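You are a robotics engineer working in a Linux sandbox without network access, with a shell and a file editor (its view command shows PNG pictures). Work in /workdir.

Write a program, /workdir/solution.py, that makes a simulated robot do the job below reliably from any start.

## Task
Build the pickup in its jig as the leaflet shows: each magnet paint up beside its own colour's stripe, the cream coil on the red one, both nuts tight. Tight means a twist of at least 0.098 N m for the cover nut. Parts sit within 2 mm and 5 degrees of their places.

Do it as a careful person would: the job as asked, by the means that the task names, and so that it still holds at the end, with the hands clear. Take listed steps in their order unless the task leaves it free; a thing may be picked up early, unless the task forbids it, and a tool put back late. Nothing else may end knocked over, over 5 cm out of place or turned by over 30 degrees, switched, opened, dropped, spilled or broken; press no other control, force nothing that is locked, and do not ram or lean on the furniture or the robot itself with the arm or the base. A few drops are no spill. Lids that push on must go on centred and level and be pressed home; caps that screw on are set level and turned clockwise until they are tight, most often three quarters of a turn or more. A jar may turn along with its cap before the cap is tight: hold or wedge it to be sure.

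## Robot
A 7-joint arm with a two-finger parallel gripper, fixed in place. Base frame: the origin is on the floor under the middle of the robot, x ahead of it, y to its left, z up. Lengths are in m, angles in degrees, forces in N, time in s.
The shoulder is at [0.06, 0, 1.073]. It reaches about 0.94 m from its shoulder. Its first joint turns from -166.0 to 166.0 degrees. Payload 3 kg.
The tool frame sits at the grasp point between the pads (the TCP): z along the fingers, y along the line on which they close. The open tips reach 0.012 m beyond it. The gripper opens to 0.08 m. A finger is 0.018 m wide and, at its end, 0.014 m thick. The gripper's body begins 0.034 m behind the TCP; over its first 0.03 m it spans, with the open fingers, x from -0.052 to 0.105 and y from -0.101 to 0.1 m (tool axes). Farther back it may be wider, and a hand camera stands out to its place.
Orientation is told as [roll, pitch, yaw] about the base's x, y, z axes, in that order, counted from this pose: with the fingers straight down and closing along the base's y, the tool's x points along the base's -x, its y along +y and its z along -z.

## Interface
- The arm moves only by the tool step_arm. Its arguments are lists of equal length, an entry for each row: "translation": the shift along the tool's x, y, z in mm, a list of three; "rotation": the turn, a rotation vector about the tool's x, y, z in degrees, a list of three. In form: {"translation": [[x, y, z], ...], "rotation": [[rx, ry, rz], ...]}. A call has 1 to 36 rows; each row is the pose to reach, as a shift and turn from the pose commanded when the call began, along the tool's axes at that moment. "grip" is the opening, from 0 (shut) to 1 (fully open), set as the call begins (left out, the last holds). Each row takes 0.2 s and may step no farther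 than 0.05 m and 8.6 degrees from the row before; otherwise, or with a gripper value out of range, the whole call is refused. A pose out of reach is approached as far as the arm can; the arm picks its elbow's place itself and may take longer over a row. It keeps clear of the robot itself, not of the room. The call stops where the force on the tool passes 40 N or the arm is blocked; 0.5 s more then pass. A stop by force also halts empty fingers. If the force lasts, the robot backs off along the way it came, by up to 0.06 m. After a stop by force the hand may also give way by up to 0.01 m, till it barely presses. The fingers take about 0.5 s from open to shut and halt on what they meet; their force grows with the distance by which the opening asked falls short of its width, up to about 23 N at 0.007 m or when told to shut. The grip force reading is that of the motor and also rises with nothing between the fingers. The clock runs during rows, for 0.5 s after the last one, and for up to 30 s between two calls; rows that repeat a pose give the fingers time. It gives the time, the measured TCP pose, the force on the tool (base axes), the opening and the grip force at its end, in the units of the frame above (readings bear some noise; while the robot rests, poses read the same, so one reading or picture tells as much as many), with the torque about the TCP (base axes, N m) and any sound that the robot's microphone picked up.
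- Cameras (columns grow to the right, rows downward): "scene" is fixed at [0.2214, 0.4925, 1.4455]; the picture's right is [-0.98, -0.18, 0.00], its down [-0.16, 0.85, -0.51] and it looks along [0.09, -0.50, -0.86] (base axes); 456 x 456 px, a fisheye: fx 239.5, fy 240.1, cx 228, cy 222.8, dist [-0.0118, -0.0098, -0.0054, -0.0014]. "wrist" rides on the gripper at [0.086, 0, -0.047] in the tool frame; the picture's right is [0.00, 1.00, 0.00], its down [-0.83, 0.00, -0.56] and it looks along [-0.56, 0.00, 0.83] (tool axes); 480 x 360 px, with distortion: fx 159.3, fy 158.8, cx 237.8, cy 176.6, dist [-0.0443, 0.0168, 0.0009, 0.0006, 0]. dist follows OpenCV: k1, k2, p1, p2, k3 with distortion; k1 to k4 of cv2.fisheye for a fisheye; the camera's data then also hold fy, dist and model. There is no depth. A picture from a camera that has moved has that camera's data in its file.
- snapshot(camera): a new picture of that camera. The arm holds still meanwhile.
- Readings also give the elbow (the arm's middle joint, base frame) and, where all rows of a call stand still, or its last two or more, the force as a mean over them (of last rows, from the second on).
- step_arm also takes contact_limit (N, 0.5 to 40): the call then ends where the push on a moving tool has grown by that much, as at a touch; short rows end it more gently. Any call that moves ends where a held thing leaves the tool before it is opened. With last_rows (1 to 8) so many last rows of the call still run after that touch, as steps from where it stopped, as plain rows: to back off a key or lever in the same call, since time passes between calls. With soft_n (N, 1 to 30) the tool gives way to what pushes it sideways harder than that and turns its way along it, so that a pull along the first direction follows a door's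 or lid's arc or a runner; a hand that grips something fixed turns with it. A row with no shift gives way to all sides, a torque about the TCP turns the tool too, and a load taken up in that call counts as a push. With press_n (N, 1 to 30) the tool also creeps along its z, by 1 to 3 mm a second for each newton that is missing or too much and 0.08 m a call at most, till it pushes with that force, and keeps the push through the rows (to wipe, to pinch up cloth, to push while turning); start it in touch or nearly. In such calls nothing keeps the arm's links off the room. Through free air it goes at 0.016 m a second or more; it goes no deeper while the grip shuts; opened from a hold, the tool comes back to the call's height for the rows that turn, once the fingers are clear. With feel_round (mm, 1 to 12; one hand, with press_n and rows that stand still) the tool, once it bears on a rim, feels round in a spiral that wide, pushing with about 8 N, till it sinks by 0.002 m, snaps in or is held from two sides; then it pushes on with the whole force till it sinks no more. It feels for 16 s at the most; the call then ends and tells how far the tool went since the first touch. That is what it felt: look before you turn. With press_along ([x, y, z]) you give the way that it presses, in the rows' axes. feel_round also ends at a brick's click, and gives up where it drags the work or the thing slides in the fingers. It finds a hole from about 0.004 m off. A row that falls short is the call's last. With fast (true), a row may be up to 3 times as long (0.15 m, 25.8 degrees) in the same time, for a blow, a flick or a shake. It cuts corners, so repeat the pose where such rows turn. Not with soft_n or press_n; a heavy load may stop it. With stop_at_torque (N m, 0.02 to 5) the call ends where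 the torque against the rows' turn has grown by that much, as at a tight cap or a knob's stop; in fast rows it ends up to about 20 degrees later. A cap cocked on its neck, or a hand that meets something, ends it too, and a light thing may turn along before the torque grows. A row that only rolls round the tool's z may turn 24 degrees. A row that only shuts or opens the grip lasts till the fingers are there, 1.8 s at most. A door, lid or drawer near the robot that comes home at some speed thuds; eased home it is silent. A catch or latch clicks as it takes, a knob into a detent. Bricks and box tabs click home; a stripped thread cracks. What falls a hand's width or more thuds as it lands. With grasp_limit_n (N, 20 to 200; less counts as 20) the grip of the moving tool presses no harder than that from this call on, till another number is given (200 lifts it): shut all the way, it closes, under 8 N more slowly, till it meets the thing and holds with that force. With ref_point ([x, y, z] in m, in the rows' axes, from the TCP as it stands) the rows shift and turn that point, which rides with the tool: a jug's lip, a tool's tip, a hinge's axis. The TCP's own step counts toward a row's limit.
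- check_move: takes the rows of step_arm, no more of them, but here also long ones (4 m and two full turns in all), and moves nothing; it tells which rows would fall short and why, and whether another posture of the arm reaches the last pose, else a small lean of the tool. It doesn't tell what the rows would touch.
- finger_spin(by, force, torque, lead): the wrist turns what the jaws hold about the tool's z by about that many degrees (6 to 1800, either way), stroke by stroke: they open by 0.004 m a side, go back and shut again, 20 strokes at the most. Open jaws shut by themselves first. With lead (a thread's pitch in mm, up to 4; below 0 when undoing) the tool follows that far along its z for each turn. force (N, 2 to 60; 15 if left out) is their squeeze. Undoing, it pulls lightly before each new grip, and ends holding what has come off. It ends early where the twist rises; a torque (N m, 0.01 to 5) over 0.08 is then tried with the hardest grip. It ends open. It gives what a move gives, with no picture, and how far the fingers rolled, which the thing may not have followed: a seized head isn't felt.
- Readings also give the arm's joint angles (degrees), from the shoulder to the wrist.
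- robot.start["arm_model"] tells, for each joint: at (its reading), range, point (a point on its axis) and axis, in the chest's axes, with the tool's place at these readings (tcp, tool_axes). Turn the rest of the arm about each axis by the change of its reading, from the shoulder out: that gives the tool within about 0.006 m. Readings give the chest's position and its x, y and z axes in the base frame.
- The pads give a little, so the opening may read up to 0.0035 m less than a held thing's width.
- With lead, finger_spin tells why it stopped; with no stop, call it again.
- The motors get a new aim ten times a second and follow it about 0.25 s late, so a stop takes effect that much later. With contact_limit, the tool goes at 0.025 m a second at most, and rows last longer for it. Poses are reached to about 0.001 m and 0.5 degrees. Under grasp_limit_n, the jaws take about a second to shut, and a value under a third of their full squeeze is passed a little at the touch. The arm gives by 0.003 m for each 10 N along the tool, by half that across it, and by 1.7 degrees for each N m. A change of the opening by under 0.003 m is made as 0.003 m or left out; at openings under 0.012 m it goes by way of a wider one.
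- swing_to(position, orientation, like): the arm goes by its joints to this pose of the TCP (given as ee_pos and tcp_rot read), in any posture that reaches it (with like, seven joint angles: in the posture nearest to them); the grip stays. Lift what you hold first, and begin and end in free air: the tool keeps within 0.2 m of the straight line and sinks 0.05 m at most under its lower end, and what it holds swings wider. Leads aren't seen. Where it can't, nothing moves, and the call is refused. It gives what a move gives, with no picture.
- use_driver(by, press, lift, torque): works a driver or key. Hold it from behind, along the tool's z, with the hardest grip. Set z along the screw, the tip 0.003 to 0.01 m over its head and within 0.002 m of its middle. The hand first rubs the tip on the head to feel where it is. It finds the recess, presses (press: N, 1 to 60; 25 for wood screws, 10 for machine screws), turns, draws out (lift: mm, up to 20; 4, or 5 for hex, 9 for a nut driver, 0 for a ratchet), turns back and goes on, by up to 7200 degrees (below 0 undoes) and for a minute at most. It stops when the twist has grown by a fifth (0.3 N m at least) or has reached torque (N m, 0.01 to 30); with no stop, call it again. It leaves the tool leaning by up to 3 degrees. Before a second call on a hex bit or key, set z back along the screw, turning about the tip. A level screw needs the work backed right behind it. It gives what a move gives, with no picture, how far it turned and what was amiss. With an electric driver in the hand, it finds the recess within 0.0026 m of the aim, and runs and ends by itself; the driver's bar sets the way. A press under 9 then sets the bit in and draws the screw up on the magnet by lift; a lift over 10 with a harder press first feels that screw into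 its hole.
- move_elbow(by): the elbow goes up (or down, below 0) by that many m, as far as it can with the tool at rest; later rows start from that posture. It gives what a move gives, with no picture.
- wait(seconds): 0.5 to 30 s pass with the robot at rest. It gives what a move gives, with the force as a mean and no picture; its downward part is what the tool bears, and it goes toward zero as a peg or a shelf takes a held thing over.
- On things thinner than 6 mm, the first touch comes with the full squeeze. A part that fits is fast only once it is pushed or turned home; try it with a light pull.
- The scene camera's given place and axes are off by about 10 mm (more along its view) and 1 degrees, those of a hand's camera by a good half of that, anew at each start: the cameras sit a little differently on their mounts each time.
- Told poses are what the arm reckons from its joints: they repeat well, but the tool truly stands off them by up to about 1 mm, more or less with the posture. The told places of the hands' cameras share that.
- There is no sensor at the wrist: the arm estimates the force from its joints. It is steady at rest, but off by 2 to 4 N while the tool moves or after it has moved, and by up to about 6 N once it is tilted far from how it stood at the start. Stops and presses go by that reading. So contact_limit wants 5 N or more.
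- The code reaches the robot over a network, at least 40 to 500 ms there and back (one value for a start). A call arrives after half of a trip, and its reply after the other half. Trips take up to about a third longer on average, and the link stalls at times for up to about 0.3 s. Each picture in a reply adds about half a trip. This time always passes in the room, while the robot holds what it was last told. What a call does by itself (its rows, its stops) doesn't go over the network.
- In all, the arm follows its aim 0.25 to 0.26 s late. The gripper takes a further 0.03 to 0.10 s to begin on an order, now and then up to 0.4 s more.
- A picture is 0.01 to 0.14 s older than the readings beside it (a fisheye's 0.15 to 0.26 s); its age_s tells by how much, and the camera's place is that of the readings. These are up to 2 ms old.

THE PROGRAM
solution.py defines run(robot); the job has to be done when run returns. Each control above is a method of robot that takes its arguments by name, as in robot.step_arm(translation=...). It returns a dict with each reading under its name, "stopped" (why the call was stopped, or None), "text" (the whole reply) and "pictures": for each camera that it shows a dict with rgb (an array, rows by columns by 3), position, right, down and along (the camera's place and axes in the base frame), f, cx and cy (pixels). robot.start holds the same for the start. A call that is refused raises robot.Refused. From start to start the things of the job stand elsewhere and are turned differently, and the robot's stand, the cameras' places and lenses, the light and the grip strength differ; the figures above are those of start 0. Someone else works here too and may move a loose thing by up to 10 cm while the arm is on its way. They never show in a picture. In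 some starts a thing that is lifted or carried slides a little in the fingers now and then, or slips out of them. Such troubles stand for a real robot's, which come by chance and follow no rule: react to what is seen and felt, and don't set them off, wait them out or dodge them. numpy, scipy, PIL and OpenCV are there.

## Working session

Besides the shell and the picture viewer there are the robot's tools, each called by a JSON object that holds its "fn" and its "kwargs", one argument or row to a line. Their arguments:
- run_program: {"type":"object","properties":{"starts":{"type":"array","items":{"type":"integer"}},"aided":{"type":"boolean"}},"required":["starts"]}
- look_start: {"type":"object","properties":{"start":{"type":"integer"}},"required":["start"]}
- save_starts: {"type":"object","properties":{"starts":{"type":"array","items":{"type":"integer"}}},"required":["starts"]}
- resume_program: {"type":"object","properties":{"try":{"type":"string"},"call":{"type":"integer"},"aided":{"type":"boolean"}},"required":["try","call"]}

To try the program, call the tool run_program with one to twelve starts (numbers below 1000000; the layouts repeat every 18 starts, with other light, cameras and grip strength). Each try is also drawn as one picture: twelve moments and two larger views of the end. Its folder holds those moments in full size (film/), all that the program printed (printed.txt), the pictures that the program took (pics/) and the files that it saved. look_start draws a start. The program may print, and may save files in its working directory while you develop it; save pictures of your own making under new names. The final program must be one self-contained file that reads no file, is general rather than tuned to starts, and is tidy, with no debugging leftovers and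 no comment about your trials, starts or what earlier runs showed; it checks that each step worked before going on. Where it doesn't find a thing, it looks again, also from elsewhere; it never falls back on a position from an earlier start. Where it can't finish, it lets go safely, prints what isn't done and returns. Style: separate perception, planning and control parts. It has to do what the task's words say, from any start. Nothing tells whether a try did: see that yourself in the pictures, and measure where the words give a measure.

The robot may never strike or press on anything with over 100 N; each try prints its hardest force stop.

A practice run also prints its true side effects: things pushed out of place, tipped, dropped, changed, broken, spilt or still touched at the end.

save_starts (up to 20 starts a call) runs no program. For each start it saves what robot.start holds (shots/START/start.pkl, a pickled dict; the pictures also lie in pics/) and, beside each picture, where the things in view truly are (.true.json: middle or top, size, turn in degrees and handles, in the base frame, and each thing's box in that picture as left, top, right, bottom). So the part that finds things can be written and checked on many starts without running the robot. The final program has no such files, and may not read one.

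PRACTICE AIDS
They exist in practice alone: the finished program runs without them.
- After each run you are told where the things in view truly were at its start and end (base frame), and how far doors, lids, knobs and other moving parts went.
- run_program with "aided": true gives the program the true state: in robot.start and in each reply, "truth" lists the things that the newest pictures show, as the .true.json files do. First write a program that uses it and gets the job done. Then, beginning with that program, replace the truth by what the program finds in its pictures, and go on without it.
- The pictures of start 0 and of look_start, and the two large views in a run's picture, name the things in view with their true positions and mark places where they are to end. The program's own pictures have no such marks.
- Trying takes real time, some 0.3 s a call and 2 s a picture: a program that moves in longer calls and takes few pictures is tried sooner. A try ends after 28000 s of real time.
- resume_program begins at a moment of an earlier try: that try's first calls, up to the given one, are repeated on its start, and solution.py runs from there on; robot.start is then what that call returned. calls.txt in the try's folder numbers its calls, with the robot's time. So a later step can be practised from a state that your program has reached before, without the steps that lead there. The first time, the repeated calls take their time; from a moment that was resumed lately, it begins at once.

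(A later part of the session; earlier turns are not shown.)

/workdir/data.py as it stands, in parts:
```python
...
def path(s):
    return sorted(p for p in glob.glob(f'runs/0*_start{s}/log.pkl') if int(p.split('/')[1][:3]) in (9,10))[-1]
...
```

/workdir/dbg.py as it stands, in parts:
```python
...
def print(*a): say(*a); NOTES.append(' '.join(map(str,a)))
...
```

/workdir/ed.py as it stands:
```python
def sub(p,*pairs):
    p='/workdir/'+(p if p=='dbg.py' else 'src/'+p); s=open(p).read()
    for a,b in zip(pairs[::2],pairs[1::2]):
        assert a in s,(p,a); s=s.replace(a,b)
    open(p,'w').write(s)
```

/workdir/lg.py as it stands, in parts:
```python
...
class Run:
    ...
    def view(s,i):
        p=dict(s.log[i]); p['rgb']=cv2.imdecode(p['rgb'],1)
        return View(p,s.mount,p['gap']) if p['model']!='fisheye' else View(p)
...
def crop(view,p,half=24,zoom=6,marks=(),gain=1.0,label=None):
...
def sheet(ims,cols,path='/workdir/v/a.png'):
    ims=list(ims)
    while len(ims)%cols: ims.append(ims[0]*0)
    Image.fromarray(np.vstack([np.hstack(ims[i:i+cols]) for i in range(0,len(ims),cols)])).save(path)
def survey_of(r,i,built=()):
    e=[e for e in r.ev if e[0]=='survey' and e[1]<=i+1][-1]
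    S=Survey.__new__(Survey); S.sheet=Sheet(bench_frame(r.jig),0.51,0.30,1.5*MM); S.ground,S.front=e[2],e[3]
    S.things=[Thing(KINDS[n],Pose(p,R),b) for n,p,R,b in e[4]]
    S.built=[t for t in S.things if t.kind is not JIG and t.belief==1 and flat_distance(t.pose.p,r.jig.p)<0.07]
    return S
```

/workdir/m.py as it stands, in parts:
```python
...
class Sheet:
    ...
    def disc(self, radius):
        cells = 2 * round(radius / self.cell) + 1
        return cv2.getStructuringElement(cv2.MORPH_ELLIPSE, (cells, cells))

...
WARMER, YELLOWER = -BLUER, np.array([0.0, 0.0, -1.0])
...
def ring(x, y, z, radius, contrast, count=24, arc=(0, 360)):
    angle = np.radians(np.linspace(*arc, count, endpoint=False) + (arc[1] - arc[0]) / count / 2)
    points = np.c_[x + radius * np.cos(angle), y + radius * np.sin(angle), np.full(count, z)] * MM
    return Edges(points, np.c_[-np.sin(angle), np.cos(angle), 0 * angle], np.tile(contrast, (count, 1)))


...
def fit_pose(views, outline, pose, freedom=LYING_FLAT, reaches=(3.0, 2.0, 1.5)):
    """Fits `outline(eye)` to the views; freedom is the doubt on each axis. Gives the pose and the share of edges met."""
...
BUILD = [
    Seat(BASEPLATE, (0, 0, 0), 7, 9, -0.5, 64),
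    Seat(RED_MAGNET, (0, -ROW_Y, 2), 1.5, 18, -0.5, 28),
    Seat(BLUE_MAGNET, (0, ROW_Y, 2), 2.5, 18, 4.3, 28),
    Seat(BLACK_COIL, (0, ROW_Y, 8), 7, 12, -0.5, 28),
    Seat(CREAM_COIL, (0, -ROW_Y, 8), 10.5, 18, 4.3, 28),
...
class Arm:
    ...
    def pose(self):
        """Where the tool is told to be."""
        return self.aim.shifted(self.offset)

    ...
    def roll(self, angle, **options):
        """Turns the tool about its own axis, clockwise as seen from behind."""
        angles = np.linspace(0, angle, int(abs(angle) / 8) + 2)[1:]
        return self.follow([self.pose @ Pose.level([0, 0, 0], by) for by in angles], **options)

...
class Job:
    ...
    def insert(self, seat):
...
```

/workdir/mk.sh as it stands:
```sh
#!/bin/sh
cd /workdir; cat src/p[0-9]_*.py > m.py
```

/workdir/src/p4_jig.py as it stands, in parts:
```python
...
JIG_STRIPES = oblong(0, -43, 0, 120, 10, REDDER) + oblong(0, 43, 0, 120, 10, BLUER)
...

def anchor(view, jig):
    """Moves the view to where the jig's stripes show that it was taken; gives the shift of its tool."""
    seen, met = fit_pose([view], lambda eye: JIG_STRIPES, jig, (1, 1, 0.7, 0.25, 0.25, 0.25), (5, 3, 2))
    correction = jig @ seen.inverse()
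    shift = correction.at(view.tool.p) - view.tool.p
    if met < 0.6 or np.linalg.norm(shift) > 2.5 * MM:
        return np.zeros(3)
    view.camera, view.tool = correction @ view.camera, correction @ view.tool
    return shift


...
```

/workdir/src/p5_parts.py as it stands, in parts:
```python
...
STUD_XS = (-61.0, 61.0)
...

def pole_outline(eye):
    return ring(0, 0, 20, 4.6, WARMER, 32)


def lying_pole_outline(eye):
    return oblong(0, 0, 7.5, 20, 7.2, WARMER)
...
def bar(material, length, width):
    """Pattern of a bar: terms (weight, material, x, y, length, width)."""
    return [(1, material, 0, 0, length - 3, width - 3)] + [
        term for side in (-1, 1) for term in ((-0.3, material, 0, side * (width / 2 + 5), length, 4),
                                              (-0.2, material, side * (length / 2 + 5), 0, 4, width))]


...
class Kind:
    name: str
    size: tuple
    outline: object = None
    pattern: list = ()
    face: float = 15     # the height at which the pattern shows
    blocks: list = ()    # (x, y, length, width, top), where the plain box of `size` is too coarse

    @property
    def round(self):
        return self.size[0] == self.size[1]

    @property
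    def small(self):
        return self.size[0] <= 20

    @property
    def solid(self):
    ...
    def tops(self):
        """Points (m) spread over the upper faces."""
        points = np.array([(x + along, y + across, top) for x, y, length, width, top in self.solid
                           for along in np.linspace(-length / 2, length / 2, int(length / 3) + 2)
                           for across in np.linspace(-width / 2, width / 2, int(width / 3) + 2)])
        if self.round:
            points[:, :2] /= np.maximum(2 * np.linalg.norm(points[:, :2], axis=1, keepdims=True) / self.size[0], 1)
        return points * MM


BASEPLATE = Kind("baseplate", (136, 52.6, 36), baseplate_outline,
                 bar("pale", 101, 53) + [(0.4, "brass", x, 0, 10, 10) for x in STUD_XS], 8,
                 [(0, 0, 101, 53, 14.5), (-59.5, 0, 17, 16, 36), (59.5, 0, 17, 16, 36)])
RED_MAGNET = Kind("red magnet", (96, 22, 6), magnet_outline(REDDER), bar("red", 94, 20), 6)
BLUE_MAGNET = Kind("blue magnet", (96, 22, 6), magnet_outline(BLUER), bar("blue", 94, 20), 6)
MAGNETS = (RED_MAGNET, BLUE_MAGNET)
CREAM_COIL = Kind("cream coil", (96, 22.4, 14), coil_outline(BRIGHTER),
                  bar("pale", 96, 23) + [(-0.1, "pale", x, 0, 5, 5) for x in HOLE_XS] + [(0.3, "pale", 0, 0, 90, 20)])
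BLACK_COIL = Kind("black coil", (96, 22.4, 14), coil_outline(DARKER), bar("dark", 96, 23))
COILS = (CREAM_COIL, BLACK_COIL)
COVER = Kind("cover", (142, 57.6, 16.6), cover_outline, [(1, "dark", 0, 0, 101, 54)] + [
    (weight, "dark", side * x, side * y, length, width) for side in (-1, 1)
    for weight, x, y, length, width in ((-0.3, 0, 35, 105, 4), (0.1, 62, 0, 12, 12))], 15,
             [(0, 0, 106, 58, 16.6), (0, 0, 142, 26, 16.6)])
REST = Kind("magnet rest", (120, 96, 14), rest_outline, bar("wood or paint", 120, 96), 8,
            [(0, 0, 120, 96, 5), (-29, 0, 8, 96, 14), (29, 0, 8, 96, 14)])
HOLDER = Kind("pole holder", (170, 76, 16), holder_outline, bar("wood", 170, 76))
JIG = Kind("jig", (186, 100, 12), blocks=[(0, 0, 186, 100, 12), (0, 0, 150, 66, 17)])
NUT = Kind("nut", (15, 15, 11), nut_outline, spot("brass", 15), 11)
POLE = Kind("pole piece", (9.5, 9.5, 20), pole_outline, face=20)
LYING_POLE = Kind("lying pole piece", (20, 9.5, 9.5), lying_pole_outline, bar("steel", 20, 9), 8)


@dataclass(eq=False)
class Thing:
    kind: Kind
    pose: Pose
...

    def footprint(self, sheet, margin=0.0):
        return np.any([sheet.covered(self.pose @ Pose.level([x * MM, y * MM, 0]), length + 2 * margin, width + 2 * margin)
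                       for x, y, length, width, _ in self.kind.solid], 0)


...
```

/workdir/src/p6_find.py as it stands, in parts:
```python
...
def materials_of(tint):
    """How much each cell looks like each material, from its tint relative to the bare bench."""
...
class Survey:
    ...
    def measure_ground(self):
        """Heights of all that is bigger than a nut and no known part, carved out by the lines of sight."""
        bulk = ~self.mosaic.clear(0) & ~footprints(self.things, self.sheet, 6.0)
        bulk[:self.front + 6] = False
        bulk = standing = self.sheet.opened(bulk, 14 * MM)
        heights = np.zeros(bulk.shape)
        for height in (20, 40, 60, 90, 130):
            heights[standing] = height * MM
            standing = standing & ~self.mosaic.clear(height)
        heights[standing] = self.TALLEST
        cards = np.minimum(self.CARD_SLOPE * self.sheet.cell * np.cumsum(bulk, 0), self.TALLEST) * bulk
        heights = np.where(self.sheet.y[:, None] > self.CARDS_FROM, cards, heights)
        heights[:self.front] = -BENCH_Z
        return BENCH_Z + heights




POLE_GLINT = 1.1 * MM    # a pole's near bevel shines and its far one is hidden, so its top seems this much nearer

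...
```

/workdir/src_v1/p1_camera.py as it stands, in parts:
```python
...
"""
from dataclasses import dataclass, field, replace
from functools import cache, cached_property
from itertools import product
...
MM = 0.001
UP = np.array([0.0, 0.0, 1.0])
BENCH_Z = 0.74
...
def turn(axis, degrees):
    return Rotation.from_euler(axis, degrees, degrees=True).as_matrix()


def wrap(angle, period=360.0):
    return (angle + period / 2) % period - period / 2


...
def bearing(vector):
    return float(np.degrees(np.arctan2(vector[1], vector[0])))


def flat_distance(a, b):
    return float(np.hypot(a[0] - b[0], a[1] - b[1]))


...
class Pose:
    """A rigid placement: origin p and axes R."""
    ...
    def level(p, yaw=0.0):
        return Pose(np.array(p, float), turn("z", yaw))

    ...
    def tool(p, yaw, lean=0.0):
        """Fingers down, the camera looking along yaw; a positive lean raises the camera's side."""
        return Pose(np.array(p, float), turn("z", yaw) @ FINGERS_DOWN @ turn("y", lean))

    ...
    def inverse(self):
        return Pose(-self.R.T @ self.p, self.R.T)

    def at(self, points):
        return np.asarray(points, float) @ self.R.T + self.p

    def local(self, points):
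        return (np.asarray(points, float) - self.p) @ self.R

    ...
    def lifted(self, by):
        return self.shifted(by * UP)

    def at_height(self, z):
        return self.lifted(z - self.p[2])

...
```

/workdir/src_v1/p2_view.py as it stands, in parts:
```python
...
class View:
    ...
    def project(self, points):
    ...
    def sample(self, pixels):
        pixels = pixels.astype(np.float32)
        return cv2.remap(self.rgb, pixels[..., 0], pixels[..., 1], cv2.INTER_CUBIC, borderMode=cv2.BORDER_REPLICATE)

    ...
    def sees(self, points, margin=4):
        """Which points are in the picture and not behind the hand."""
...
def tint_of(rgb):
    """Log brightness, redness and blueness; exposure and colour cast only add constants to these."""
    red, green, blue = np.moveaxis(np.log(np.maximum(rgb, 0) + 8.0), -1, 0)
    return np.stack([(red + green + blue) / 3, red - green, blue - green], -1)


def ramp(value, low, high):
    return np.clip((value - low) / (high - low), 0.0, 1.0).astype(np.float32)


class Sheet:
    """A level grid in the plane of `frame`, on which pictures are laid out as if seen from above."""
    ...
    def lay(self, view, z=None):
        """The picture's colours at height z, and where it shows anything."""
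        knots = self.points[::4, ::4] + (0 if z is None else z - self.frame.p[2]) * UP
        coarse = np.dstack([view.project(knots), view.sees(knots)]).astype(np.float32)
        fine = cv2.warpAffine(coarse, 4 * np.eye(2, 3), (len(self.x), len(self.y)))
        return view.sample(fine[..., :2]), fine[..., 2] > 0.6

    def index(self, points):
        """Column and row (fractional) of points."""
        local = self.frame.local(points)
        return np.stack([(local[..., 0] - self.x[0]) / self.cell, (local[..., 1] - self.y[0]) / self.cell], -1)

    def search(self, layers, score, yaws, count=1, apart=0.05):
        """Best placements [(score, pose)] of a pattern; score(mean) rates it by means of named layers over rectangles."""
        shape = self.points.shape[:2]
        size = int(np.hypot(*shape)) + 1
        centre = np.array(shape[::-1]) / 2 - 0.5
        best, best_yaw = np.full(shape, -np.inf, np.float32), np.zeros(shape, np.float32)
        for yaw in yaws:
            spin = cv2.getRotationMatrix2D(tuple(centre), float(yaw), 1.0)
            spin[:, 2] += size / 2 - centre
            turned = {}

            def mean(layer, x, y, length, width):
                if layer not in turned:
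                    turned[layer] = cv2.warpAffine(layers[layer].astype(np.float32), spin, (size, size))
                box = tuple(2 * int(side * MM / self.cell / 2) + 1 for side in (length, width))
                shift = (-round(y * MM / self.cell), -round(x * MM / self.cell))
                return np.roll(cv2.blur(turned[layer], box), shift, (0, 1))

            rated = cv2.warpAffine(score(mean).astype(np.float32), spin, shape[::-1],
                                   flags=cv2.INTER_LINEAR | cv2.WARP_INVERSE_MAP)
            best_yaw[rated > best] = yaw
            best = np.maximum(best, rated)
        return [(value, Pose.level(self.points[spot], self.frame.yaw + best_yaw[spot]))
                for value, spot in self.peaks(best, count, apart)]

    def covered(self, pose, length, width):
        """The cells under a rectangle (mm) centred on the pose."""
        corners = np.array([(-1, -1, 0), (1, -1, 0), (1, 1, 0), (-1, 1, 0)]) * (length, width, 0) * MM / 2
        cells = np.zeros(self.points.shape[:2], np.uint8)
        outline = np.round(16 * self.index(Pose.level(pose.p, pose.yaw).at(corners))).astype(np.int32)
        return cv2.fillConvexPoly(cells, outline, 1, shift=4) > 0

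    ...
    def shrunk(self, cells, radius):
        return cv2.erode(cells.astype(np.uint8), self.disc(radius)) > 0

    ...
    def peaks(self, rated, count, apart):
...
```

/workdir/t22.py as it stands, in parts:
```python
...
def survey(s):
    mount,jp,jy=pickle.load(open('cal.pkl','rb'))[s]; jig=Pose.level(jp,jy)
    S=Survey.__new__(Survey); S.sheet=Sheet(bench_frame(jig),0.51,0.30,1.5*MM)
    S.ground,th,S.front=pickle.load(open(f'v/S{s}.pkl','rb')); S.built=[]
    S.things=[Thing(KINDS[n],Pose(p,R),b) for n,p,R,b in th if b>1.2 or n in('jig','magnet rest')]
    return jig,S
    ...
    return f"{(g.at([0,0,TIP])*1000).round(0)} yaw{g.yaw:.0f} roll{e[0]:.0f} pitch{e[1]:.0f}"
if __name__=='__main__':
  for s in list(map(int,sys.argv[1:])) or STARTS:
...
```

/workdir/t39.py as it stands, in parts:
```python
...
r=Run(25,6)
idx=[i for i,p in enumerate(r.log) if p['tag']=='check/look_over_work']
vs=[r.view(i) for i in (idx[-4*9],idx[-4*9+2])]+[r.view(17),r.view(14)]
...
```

View /workdir/v/a.png

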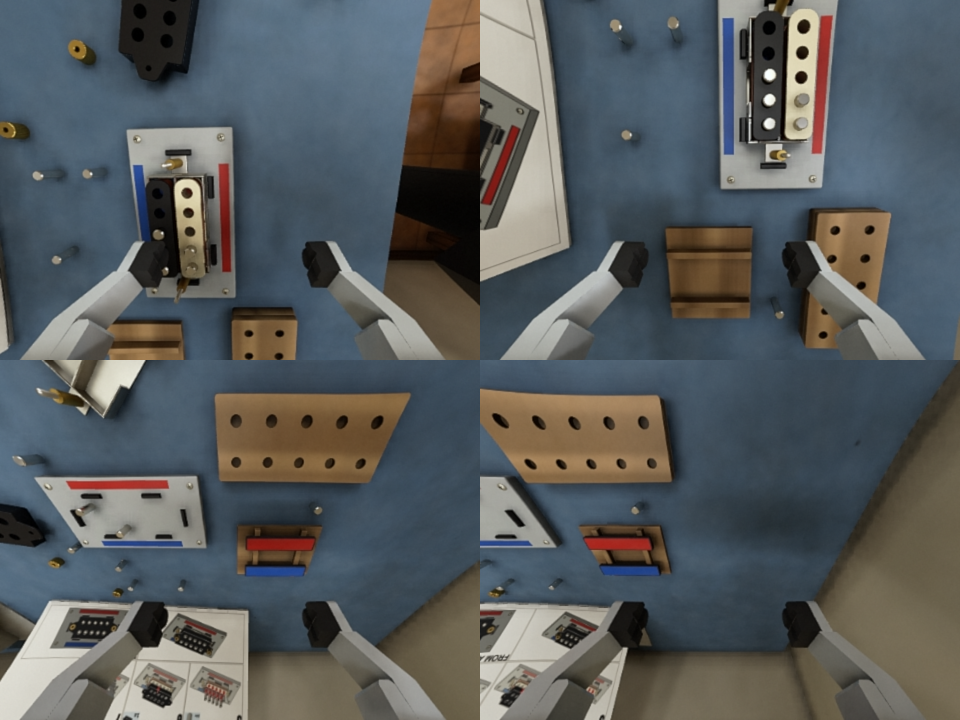

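```bash
cd /workdir; rm -rf src_v2; cp -r src src_v2; python3 - <<'E'
from ed import sub
sub('p1_camera.py','from dataclasses import dataclass, field, replace\n','from copy import copy\nfrom dataclasses import dataclass, field\n')
sub('p4_jig.py','''def anchor(view, jig):
    """Moves the view to where the jig's stripes show that it was taken; gives the shift of its tool."""
    seen, met = fit_pose([view], lambda eye: JIG_STRIPES, jig, (1, 1, 0.7, 0.25, 0.25, 0.25), (5, 3, 2))
    correction = jig @ seen.inverse()
    shift = correction.at(view.tool.p) - view.tool.p
    if met < 0.6 or np.linalg.norm(shift) > 2.5 * MM:
        return np.zeros(3)
    view.camera, view.tool = correction @ view.camera, correction @ view.tool
    return shift
''','''def anchored(view, jig):
    """The view, moved to where the jig's stripes show that it was taken."""
    seen, met = fit_pose([view], lambda eye: JIG_STRIPES, jig, (1, 1, 0.7, 0.25, 0.25, 0.25), (5, 3, 2))
    correction, moved = jig @ seen.inverse(), copy(view)
    moved.camera, moved.tool = correction @ view.camera, correction @ view.tool
    return moved if met > 0.6 and np.linalg.norm(moved.tool.p - view.tool.p) < 2.5 * MM else view
''')
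sub('p5_parts.py','''def pole_outline(eye):
    return ring(0, 0, 20, 4.6, WARMER, 32)


''','',
'POLE = Kind("pole piece", (9.5, 9.5, 20), pole_outline, face=20)','POLE = Kind("pole piece", (9.5, 9.5, 20), face=20)',
'''    blocks: list = ()    # (x, y, length, width, top), where the plain box of `size` is too coarse
''','''    blocks: list = ()    # (x, y, length, width, top), where the plain box of `size` is too coarse
''',
'''BASEPLATE = Kind("baseplate", (136, 52.6, 36), baseplate_outline,
                 bar("pale", 101, 53) + [(0.4, "brass", x, 0, 10, 10) for x in STUD_XS], 8,
                 [(0, 0, 101, 53, 14.5), (-59.5, 0, 17, 16, 36), (59.5, 0, 17, 16, 36)])
''','''def mirrored(*blocks):
    """The blocks with their mirror images in both axes."""
    return sorted({(i * x, j * y, *size) for x, y, *size in blocks for i in (-1, 1) for j in (-1, 1)})


BASEPLATE = Kind("baseplate", (136, 52.6, 36), baseplate_outline,
                 bar("pale", 101, 53) + [(0.4, "brass", x, 0, 10, 10) for x in STUD_XS], 8,
                 mirrored((0, 0, 101, 53, 2), (59.5, 0, 17, 16, 2), (33.6, 25.5, 33.6, 1.8, 14.2), (33.6, 0, 33.6, 1.8, 14.2),
                          (49.5, 0, 1.8, 53, 14.2), (61, 0, 9, 9, 23.1), (61, 0, 4, 4, 36)), body=(101, 53, 14.2))
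''',
'''             [(0, 0, 106, 58, 16.6), (0, 0, 142, 26, 16.6)])''','''             [(0, 0, 106, 58, 16.6), (0, 0, 142, 26, 16.6)], body=(105, 57.6, 16.6))''',
'''            [(0, 0, 120, 96, 5), (-29, 0, 8, 96, 14), (29, 0, 8, 96, 14)])''','''            mirrored((0, 0, 120, 96, 5), (29, 0, 8, 96, 14)))''',
'blocks=[(0, 0, 186, 100, 12), (0, 0, 150, 66, 17)])','blocks=mirrored((0, 0, 186, 100, 12), (37, 29.8, 22, 5, 17), (71, 0, 5, 24, 17)))',
'''is too coarse

''','''is too coarse
    body: tuple = ()     # its size without its ears

''',
'''        return points * MM


def mirrored''','''        return points * MM

    @property
    def half(self):
        """Half the size of the body, in m."""
        return np.array(self.body or self.size) * MM / 2

    @cache
    def skin(self, grown=0.0):
        """Points all over the body, from its middle, and their outward normals, as long as their areas (mm2)."""
        half = self.half / MM + grown
        spacing = max(2.0, np.sqrt(8 * half @ np.roll(half, 1) / 450))
        points, normals = [], []
        for axis, side in product(range(3), (-1, 1)):
            ticks = [np.arange(1 - count, count, 2) / count for count in np.ceil(2 * half / spacing)]
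            ticks[axis] = [side]
            face = np.array(list(product(*ticks))) * half
            outward, area = np.tile(side * np.eye(3)[axis], (len(face), 1)), 4 * half.prod() / half[axis] / len(face)
            radius = np.linalg.norm(face[:, :2], axis=1, keepdims=True)
            if self.round and axis < 2:
                outward, area = face * (1, 1, 0) / radius, area * np.pi / 4
                face = face * UP + half[0] * outward
            keep = (radius[:, 0] < half[0]) | (axis < 2) | (not self.round)
            points.append(face[keep] * MM)
            normals.append(outward[keep] * area)
        return np.vstack(points), np.vstack(normals)


def mirrored''')
E
cat > src/p6_lost.py <<'E'


# ======================================================================================
# Perception: a part that has fallen, and may lie any way up and on anything
# ======================================================================================

BARE, WOODEN, WORK, UNKNOWN = range(4)


@dataclass
class Fallen:
    kind: Kind
    middle: Pose
    paint_down: bool = False

    @property
    def skin(self):
        return self.middle.at(self.kind.skin()[0])

    @property
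    def lie(self):
        """One of "upright", "sideways" and "askew"."""
        slopes = np.degrees(np.arccos(np.minimum(np.abs(self.middle.R[2]), 1)))
        leeway = 25 if self.kind.small else 10
        if slopes[2] < leeway:
            return "upright"
        return "sideways" if (slopes[2] > 90 - leeway if self.kind.round else slopes[1] < leeway) else "askew"

    @property
    def on_bench(self):
        return self.lie != "askew" and self.middle.p[2] < BENCH_Z + self.kind.half[2 if self.lie == "upright" else 1] + 3 * MM

    @property
    def yaw(self):
        """The heading of its length."""
        return bearing(self.middle.R[:, 2 if self.kind.round else 0])

    def thing(self):
        """The level part that stands for it."""
        kind = LYING_POLE if self.kind is POLE and self.lie != "upright" else self.kind
        foot = BENCH_Z if self.on_bench else self.skin[:, 2].min()
        return Thing(kind, Pose.level(self.middle.p, self.yaw).at_height(foot), 3.0)


class Witness:
    """One view's evidence on a sheet: 1 where it shows something that shouldn't be there, -1 where it doesn't."""

    def __init__(self, view, earlier, sheet, heights, labels):
        self.view, self.sheet, self.eye = view, sheet, view.camera.p
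        self.foot = sheet.index(self.eye)
        self.depth, label = self.cast(heights, labels)
        colours, seen = sheet.lay(view)
        tint = tint_of(cv2.GaussianBlur(colours, (0, 0), 0.7))
        seen &= np.linalg.norm(sheet.points - self.eye, axis=-1) < 0.36
        self.evidence = np.zeros(seen.shape, np.float32)
        for plain, leeway in ((BARE, 0.1), (WOODEN, 0.2)):
            cells = seen & sheet.shrunk(label == plain, 2 * MM)
            if cells.any():
                stray = np.linalg.norm((tint[cells] - np.median(tint[cells], 0))[:, 1:], axis=1)
                self.evidence[cells] = 2 * ramp(stray, leeway, 2 * leeway) - 1
        if earlier:
            cells = seen & ~sheet.shrunk(label != WORK, 2 * MM) & sheet.shrunk(label != UNKNOWN, 2 * MM)
            change = tint - tint_of(cv2.GaussianBlur(sheet.lay(earlier)[0], (0, 0), 0.7))
            self.evidence[cells] = 2 * ramp(np.linalg.norm(change[cells] * (1, 2, 2), axis=1), 0.1, 0.3) - 1
        self.evidence = cv2.GaussianBlur(self.evidence, (0, 0), 1.0)

    def nearness(self, z):
        return (self.eye[2] - z) / (self.eye[2] - BENCH_Z)

    def cast(self, heights, labels):
        """The height and label at which each line of sight first meets something known."""
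        depth, label = np.full(heights.shape, BENCH_Z), labels.copy()
        for z in BENCH_Z + np.r_[1.5:50:1.5, 55:140:10] * MM:
            scale = self.nearness(z)
            there, what = (cv2.warpAffine(layer, np.c_[scale * np.eye(2), (1 - scale) * self.foot], heights.shape[::-1],
                                          flags=cv2.INTER_NEAREST | cv2.WARP_INVERSE_MAP) for layer in (heights, labels))
            depth[there >= z], label[there >= z] = z, what[there >= z]
        return depth, label

    def says(self, points):
        """The evidence for each point; none where it would be hidden."""
        cells = self.sheet.cells(self.foot + (self.sheet.index(points) - self.foot) / self.nearness(points[..., 2:]))
        return self.evidence[cells] * (points[..., 2] > self.depth[cells] - 1.5 * MM)


class Search:
    """Fits a part's body to all that the views show beyond what is known to be there."""

    def __init__(self, survey, sheet, views, work_views, work_before):
        self.sheet = sheet
        self.heights = np.abs(survey.ground[survey.sheet.cells(survey.sheet.index(sheet.points))]).astype(np.float32)
        labels = np.where(np.abs(self.heights - BENCH_Z) < MM, BARE, UNKNOWN).astype(np.uint8)
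        for thing in survey.things:
            label = WORK if thing.kind is JIG or thing in survey.built else WOODEN if thing.kind in (HOLDER, REST) else UNKNOWN
            for cells, top in thing.plan(sheet):
                cells &= self.heights < top
                self.heights[cells], labels[cells] = top, label
        pairs = [(view, None) for view in views] + list(zip(work_views, work_before))
        self.witnesses = [witness for witness in (Witness(*pair, sheet, self.heights, labels) for pair in pairs)
                          if witness.evidence.any()]

    def shown(self, skin, middles, axes):
        """For each placement, the areas (mm2) of its outlines that the views bear out, and that they speak of at all."""
        points, normals = (np.einsum("hij,nj->hni", axes, vectors).astype(np.float32) for vectors in skin)
        points += middles[:, None]
        borne, spoken = 0.0, 1.0
        for witness in self.witnesses:
            towards = witness.eye - middles
            areas = np.maximum(np.einsum("hni,hi->hn", normals, towards / np.linalg.norm(towards, axis=1, keepdims=True)), 0)
            evidence = witness.says(points) * areas
            borne, spoken = borne + evidence.sum(1), spoken + np.abs(evidence).sum(1)
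        return borne, spoken

    def rate(self, kind, middles, axes):
        """High where the body fills what is shown and stands free of the rest."""
        return 1.4 * self.shown(kind.skin(), middles, axes)[0] - 0.4 * self.shown(kind.skin(3.0), middles, axes)[0]

    def resting(self, kind, middles, axes):
        """The middles at the heights at which the bodies bear on what is under them."""
        points = np.einsum("hij,nj->hni", axes, kind.skin(-1.5)[0])
        under = self.heights[self.sheet.cells(self.sheet.index(points + middles[:, None]))]
        return np.c_[middles[:, :2], (np.maximum(under, BENCH_Z) - points[..., 2]).max(1) + 1.5 * MM]

    def seeds(self, kind):
        """Rough placements (middles, axes), the likeliest first."""
        points = np.dstack([self.sheet.points[..., :2], np.maximum(self.heights, BENCH_Z)])
        votes = np.max([sum(witness.says(points + rise * MM * UP) for witness in self.witnesses) for rise in (5, 14)], 0)
        votes = cv2.GaussianBlur(votes.astype(np.float32), (0, 0), 0.6 * kind.half[1] / self.sheet.cell)
        spots = [points[spot] for _, spot in self.sheet.peaks(votes, 40, 0.8 * kind.half[1])]
        tips = [(0, 0), (0, 90)] if kind.round else [(0, 0), (90, 0), (0, -12), (0, 12)]
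        ways = [turn("xyz", (*tip, yaw)) for tip in tips for yaw in range(0, 180, 30 if kind.round else 15)]
        middles, axes = map(np.array, zip(*product(spots, ways)))
        middles = self.resting(kind, middles, axes)
        order = np.argsort(-self.shown(kind.skin(), middles, axes)[0])
        return middles[order], axes[order]

    def refine(self, kind, middle, axes):
        """Climbs from a placement to the best one near it; gives its rating and the placement."""
        chance, sunk, best = np.random.default_rng(0), 0.0, -np.inf
        reach = kind.half[1:].max() / 2
        for spread in np.geomspace(1, 0.08, 14):
            steps = spread * chance.normal(size=(70, 6)) * (chance.random((70, 6)) < 0.5)
            turns = Rotation.from_rotvec(steps[:, 3:] * np.minimum(0.5, 3 * reach / kind.half.max() * np.array([2, 0.3, 0.3])))
            tried, sinks = axes @ turns.as_matrix(), sunk + steps[:, 2] * reach / 2
            middles = self.resting(kind, middle + steps[:, :3] * reach, tried) - sinks[:, None] * UP
            ratings = self.rate(kind, middles, tried) - 15 * np.abs(sinks) / MM
            if ratings[k := ratings.argmax()] > best:
                best, middle, axes, sunk = ratings[k], middles[k], tried[k], sinks[k]
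        return best, Pose(middle, axes)

    def find(self, kind, seats=()):
        """The part as it lies, or None; `seats` are the places into which it may have dropped."""
        starts = []
        for start in map(Pose, *self.seeds(kind)):
            if len(starts) < 5 and all(flat_distance(start.p, other.p) > 2 * kind.half[1]
                                       or abs(start.R[:, 2] @ other.R[:, 2]) < 0.6 for other in starts):
                starts.append(start)
        found = [self.refine(kind, start.p, start.R) for start in starts]
        found += [(self.rate(kind, seated.p[None], seated.R[None])[0], seated)
                  for seated in (seat.lifted(kind.half[2]) for seat in seats)]
        middle = max(found, key=lambda entry: entry[0])[1]
        (borne,), (spoken,) = self.shown(kind.skin(), middle.p[None], middle.R[None])
        if borne < max(0.25 * spoken, 3 * kind.half[0] * kind.half[1] / MM ** 2):
            return None
        return Fallen(kind, middle, kind in MAGNETS and not self.shows_paint(kind, middle))

    def shows_paint(self, magnet, middle):
        top = middle.p + magnet.half[2] * UP + np.linspace(-0.03, 0.03, 7)[:, None] * middle.R[:, 0]
        tints = [tint_of(witness.view.sample(witness.view.project(top[None]))[0, witness.view.sees(top)])
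                 - witness.view.bench_tint for witness in self.witnesses]
        return materials_of(np.vstack(tints))["red" if magnet is RED_MAGNET else "blue"].mean() > 0.4
E
python3 - <<'E'
import sys; sys.path.insert(0,'/workdir')
from ed import sub
sub('p2_view.py','''    def search(self, layers''','''    def cells(self, index):
        """The nearest cells to such columns and rows, for looking up a layer."""
        return tuple(np.clip(index[..., k] + 0.5, 0, len(ticks) - 1).astype(int) for k, ticks in ((1, self.y), (0, self.x)))

    def search(self, layers''')
sub('p5_parts.py','''    def footprint(self, sheet, margin=0.0):
        return np.any([sheet.covered(self.pose @ Pose.level([x * MM, y * MM, 0]), length + 2 * margin, width + 2 * margin)
                       for x, y, length, width, _ in self.kind.solid], 0)
''','''    def plan(self, sheet, margin=0.0):
        """The cells under each of its blocks, with the height of the block's top."""
        return [(sheet.covered(self.pose @ Pose.level([x * MM, y * MM, 0]), length + 2 * margin, width + 2 * margin),
                 self.pose.p[2] + top * MM) for x, y, length, width, top in self.kind.solid]

    def footprint(self, sheet, margin=0.0):
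        return np.any([cells for cells, _ in self.plan(sheet, margin)], 0)
''')
sub('p6_find.py','''        return BENCH_Z + heights




POLE_GLINT''','''        return BENCH_Z + heights


POLE_GLINT''')
sub('p6_lost.py','np.abs(survey.ground[survey.sheet.cells(survey.sheet.index(sheet.points))]).astype(np.float32)','survey.ground[survey.sheet.cells(survey.sheet.index(sheet.points))].astype(np.float32)')
E
sh mk.sh; tail -c 300 src/p6_find.py | od -c | tail -3
cat > t40.py <<'E'
from lg import *
def show(S,f,place,half=0.06,path='/workdir/v/a.png',n=4):
    ims=[]
    for w in S.witnesses[-n:]:
        c=place
        im=crop(w.view,c,half=40,zoom=4)
        im2=crop(w.view,c,half=40,zoom=4,marks=[(f.skin,(255,0,255))] if f else [])
        q=np.round(w.foot+(S.sheet.index(c)-w.foot)/w.nearness(c[2])).astype(int)
        e=cv2.getRectSubPix(w.evidence,(90,90),tuple(map(float,q)))
        e=cv2.resize(((e+1)*127).astype(np.uint8),(320,320))[::-1]
        ims.append(np.vstack([im,im2,np.dstack([e]*3)]))
    sheet(ims,len(ims),path)
if __name__=='__main__':
    r=Run(25,6)
    idx=[i for i,p in enumerate(r.log) if p['tag']=='check/look_over_work']
    groups=[idx[k:k+4] for k in range(0,len(idx),4)]
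    for k in map(int,sys.argv[1:]):
        S=survey_of(r,groups[k][0]); seat=BUILD[k]
        built=[Thing(s.kind,r.jig@Pose.level(np.array(s.at)*MM)) for s in BUILD[:k]]
        S.things=[t for t in S.things if t not in S.built]+built; S.built=built
        t0=time.time()
        X=Search(S,Sheet(r.jig.at_height(BENCH_Z),0.2,0.2,MM),[],[r.view(i) for i in groups[k]],[r.view(i) for i in groups[k-1]])
        t1=time.time()
        f=X.find(seat.kind,[r.jig@Pose.level(np.array(s.at)*MM) for s in BUILD[k:] if s.kind is seat.kind] if k%2 else [])
        print(k,seat.kind.name,seat.at,f and ((r.jig.local(f.middle.p)*1000).round(1),round(f.middle.tilt),round(wrap(f.yaw-r.jig.yaw,180)),f.lie,f.paint_down),'%.1f %.1f'%(t1-t0,time.time()-t1))
        show(X,f,r.jig.at(np.array(seat.at)*MM+[0,0,.01]))
E
python3 t40.py 1 2 3 4 15 16 17 5 6 9 10
```

```text
0000420       w   a   y   )   )  \n                   r   e   t   u   r
0000440   n       p   o   s   e   ,       m   e   t  \n
0000454
1 red magnet (0, -12.8, 2) (array([  0.1, -12.2,  11. ]), 3, -1, 'upright', False) 0.3 2.5
2 blue magnet (0, 12.8, 2) (array([ 0.2, 12.2, 11.1]), 12, 0, 'askew', False) 0.3 2.3
3 black coil (0, 12.8, 8) (array([ 0.1, 12.3, 15.4]), 5, 0, 'upright', False) 0.3 2.4
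4 cream coil (0, -12.8, 8) (array([  0.1, -13.1,  16.4]), 7, 0, 'upright', False) 0.3 2.6
15 cover (0, 0, 8.5) (array([-0.1,  0.8, 17.6]), 4, 1, 'upright', False) 0.3 3.0
16 nut (-61.0, 0, 25) (array([-59.2,  -0.6,  33.7]), 4, 1, 'upright', False) 0.3 1.4
17 nut (61.0, 0, 25) (array([61. , -0. , 30.5]), 0, 45, 'upright', False) 0.3 1.4
5 pole piece (-36, 12.8, 8) (array([-34.5,   8.3,  26.7]), 89, -72, 'sideways', False) 0.3 1.3
6 pole piece (-36, -12.8, 8) (array([-37.7, -10.9,  31.8]), 28, -47, 'askew', False) 0.3 1.3
9 pole piece (0, 12.8, 8) (array([-0.4,  9.9, 25.3]), 89, 87, 'sideways', False) 0.3 1.3
10 pole piece (0, -12.8, 8) (array([-2.5, -9. , 24.8]), 90, -68, 'sideways', False) 0.3 1.3
```

View /workdir/v/a.png

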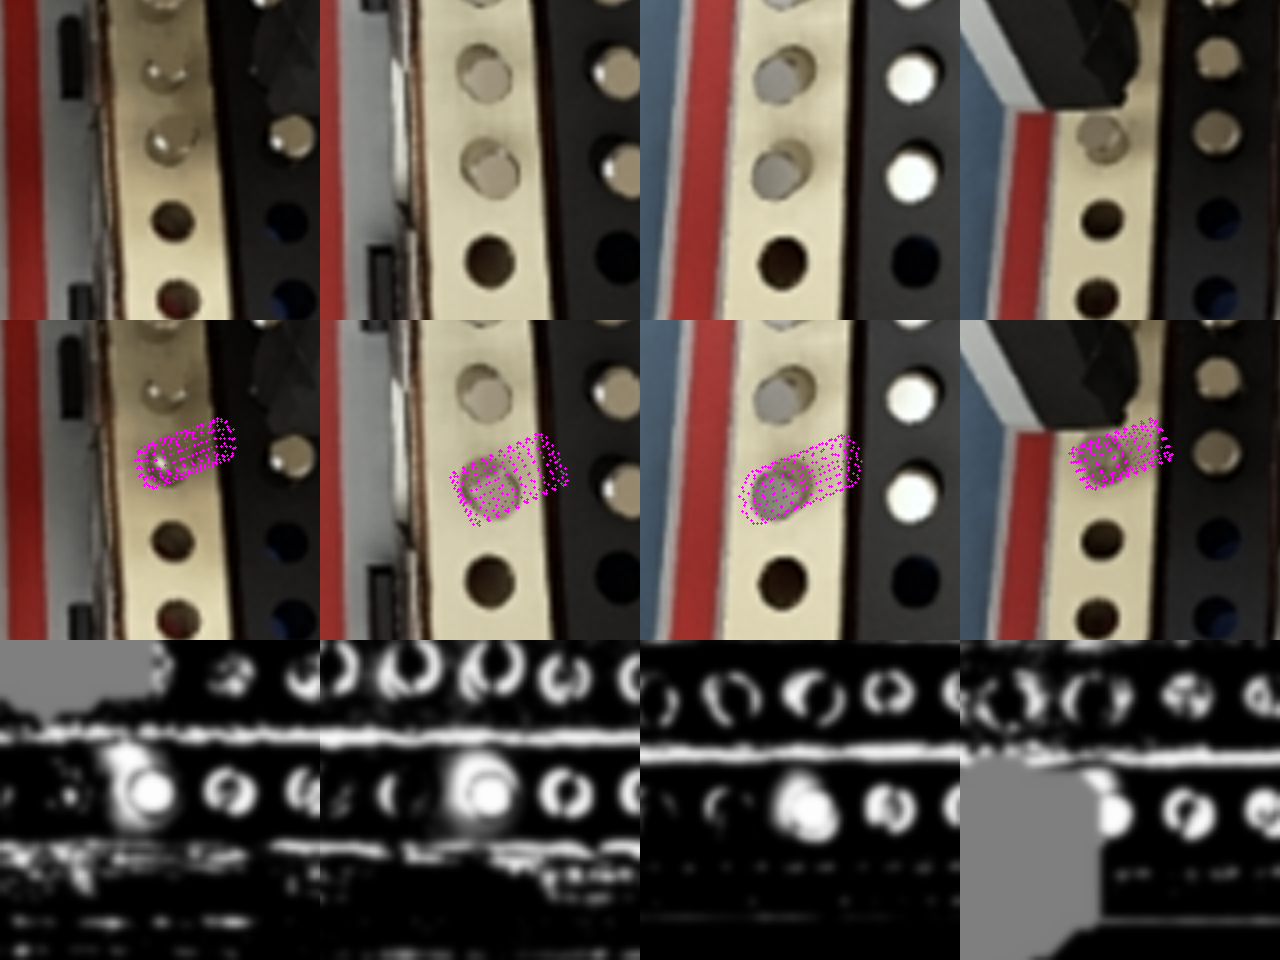

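```bash
cd /workdir; python3 - <<'E'
from ed import sub
sub('p6_lost.py','''            change = tint - tint_of(cv2.GaussianBlur(sheet.lay(earlier)[0], (0, 0), 0.7))
            self.evidence[cells] = 2 * ramp(np.linalg.norm(change[cells] * (1, 2, 2), axis=1), 0.1, 0.3) - 1
''','''            before = tint_of(cv2.GaussianBlur(sheet.lay(earlier)[0], (0, 0), 0.7))
            jostled = np.clip(tint, cv2.erode(before, sheet.disc(2 * MM)), cv2.dilate(before, sheet.disc(2 * MM)))
            self.evidence[cells] = sum(ramp(np.linalg.norm((tint - was)[cells] * (1, 2, 2), axis=1), 0.1, 0.3)
                                       for was in (before, jostled)) - 1
''',
'''    def refine(self, kind, middle, axes):
        """Climbs from a placement to the best one near it; gives its rating and the placement."""
        chance, sunk, best = np.random.default_rng(0), 0.0, -np.inf
        reach = kind.half[1:].max() / 2
        for spread in np.geomspace(1, 0.08, 14):
            steps = spread * chance.normal(size=(70, 6)) * (chance.random((70, 6)) < 0.5)
            turns = Rotation.from_rotvec(steps[:, 3:] * np.minimum(0.5, 3 * reach / kind.half.max() * np.array([2, 0.3, 0.3])))
            tried, sinks = axes @ turns.as_matrix(), sunk + steps[:, 2] * reach / 2
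            middles = self.resting(kind, middle + steps[:, :3] * reach, tried) - sinks[:, None] * UP
''','''    def refine(self, kind, start, level):
        """Climbs from a placement to the best one near it, tipping it or not; gives its rating and the placement."""
        chance, best, middle, axes, sunk = np.random.default_rng(0), -np.inf, start.p, start.R, 0.0
        reach = kind.half[1:].max() / 2
        swing = reach / kind.half[[1, 0, 0]].clip(kind.half[2])
        for spread in np.geomspace(1, 0.1, 12):
            steps = spread * chance.normal(size=(50, 6)) * (chance.random((50, 6)) < 0.6)
            if level:
                tried, sinks = Rotation.from_rotvec(steps[:, 5:] * swing[2] * UP).as_matrix() @ axes, 0 * steps[:, 2]
            else:
                tried, sinks = axes @ Rotation.from_rotvec(steps[:, 3:] * swing).as_matrix(), sunk + steps[:, 2] * reach / 2
            middles = self.resting(kind, middle + steps[:, :3] * reach, tried) - sinks[:, None] * UP
''',
'''        tips = [(0, 0), (0, 90)] if kind.round else [(0, 0), (90, 0), (0, -12), (0, 12)]
        ways = [turn("xyz", (*tip, yaw)) for tip in tips for yaw in range(0, 180, 30 if kind.round else 15)]
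''','''        ways = [turn("xz", (roll, yaw)) for roll in (0, 90) for yaw in range(0, 180, 30 if kind.round else 12)]
''',
'len(starts) < 5','len(starts) < 4',
'''        found = [self.refine(kind, start.p, start.R) for start in starts]
        found += [(self.rate(kind, seated.p[None], seated.R[None])[0], seated)
                  for seated in (seat.lifted(kind.half[2]) for seat in seats)]
        middle = max(found, key=lambda entry: entry[0])[1]
''','''        level = [self.refine(kind, start, True) for start in starts]
        tipped = [self.refine(kind, start, False) for _, start in level]
        seated = [(self.rate(kind, place.p[None], place.R[None])[0], place)
                  for place in (seat.lifted(kind.half[2]) for seat in seats)]
        middle = max(((favour * rating, pose) for favour, found in ((1.15, seated), (1.1, level), (1, tipped))
                      for rating, pose in found), key=lambda entry: entry[0])[1]
''')
E
sh mk.sh; python3 t40.py 1 2 3 4 15 16 17 5 6 7 9 10 11 13
```

```text
1 red magnet (0, -12.8, 2) (array([  0. , -12.8,   5. ]), 0, 0, 'upright', False) 0.3 2.2
2 blue magnet (0, 12.8, 2) (array([-0.6, 13.9,  5. ]), 0, 0, 'upright', False) 0.3 2.1
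3 black coil (0, 12.8, 8) (array([-0. , 12.8, 15. ]), 0, 0, 'upright', False) 0.4 2.2
4 cream coil (0, -12.8, 8) (array([ -0.2, -13.2,  15. ]), 0, 1, 'upright', False) 0.4 2.1
15 cover (0, 0, 8.5) (array([ 0. ,  0. , 16.8]), 0, 0, 'upright', False) 0.3 2.0
16 nut (-61.0, 0, 25) (array([-55.2,  -3.2,  32.5]), 90, -22, 'sideways', False) 0.3 1.3
17 nut (61.0, 0, 25) (array([61. , -0. , 30.5]), 0, 45, 'upright', False) 0.3 1.3
5 pole piece (-36, 12.8, 8) (array([-36. ,  12.8,  18. ]), 0, 45, 'upright', False) 0.3 1.8
6 pole piece (-36, -12.8, 8) None 0.3 1.3
7 pole piece (-18, 12.8, 8) (array([-18. ,  12.8,  18. ]), 0, 45, 'upright', False) 0.3 1.3
9 pole piece (0, 12.8, 8) (array([-0. , 12.8, 18. ]), 0, 45, 'upright', False) 0.3 1.2
10 pole piece (0, -12.8, 8) None 0.3 1.2
11 pole piece (18, 12.8, 8) (array([18. , 12.8, 18. ]), 0, 45, 'upright', False) 0.3 1.2
13 pole piece (36, 12.8, 8) (array([36. , 12.8, 18. ]), 0, 45, 'upright', False) 0.3 1.3
```

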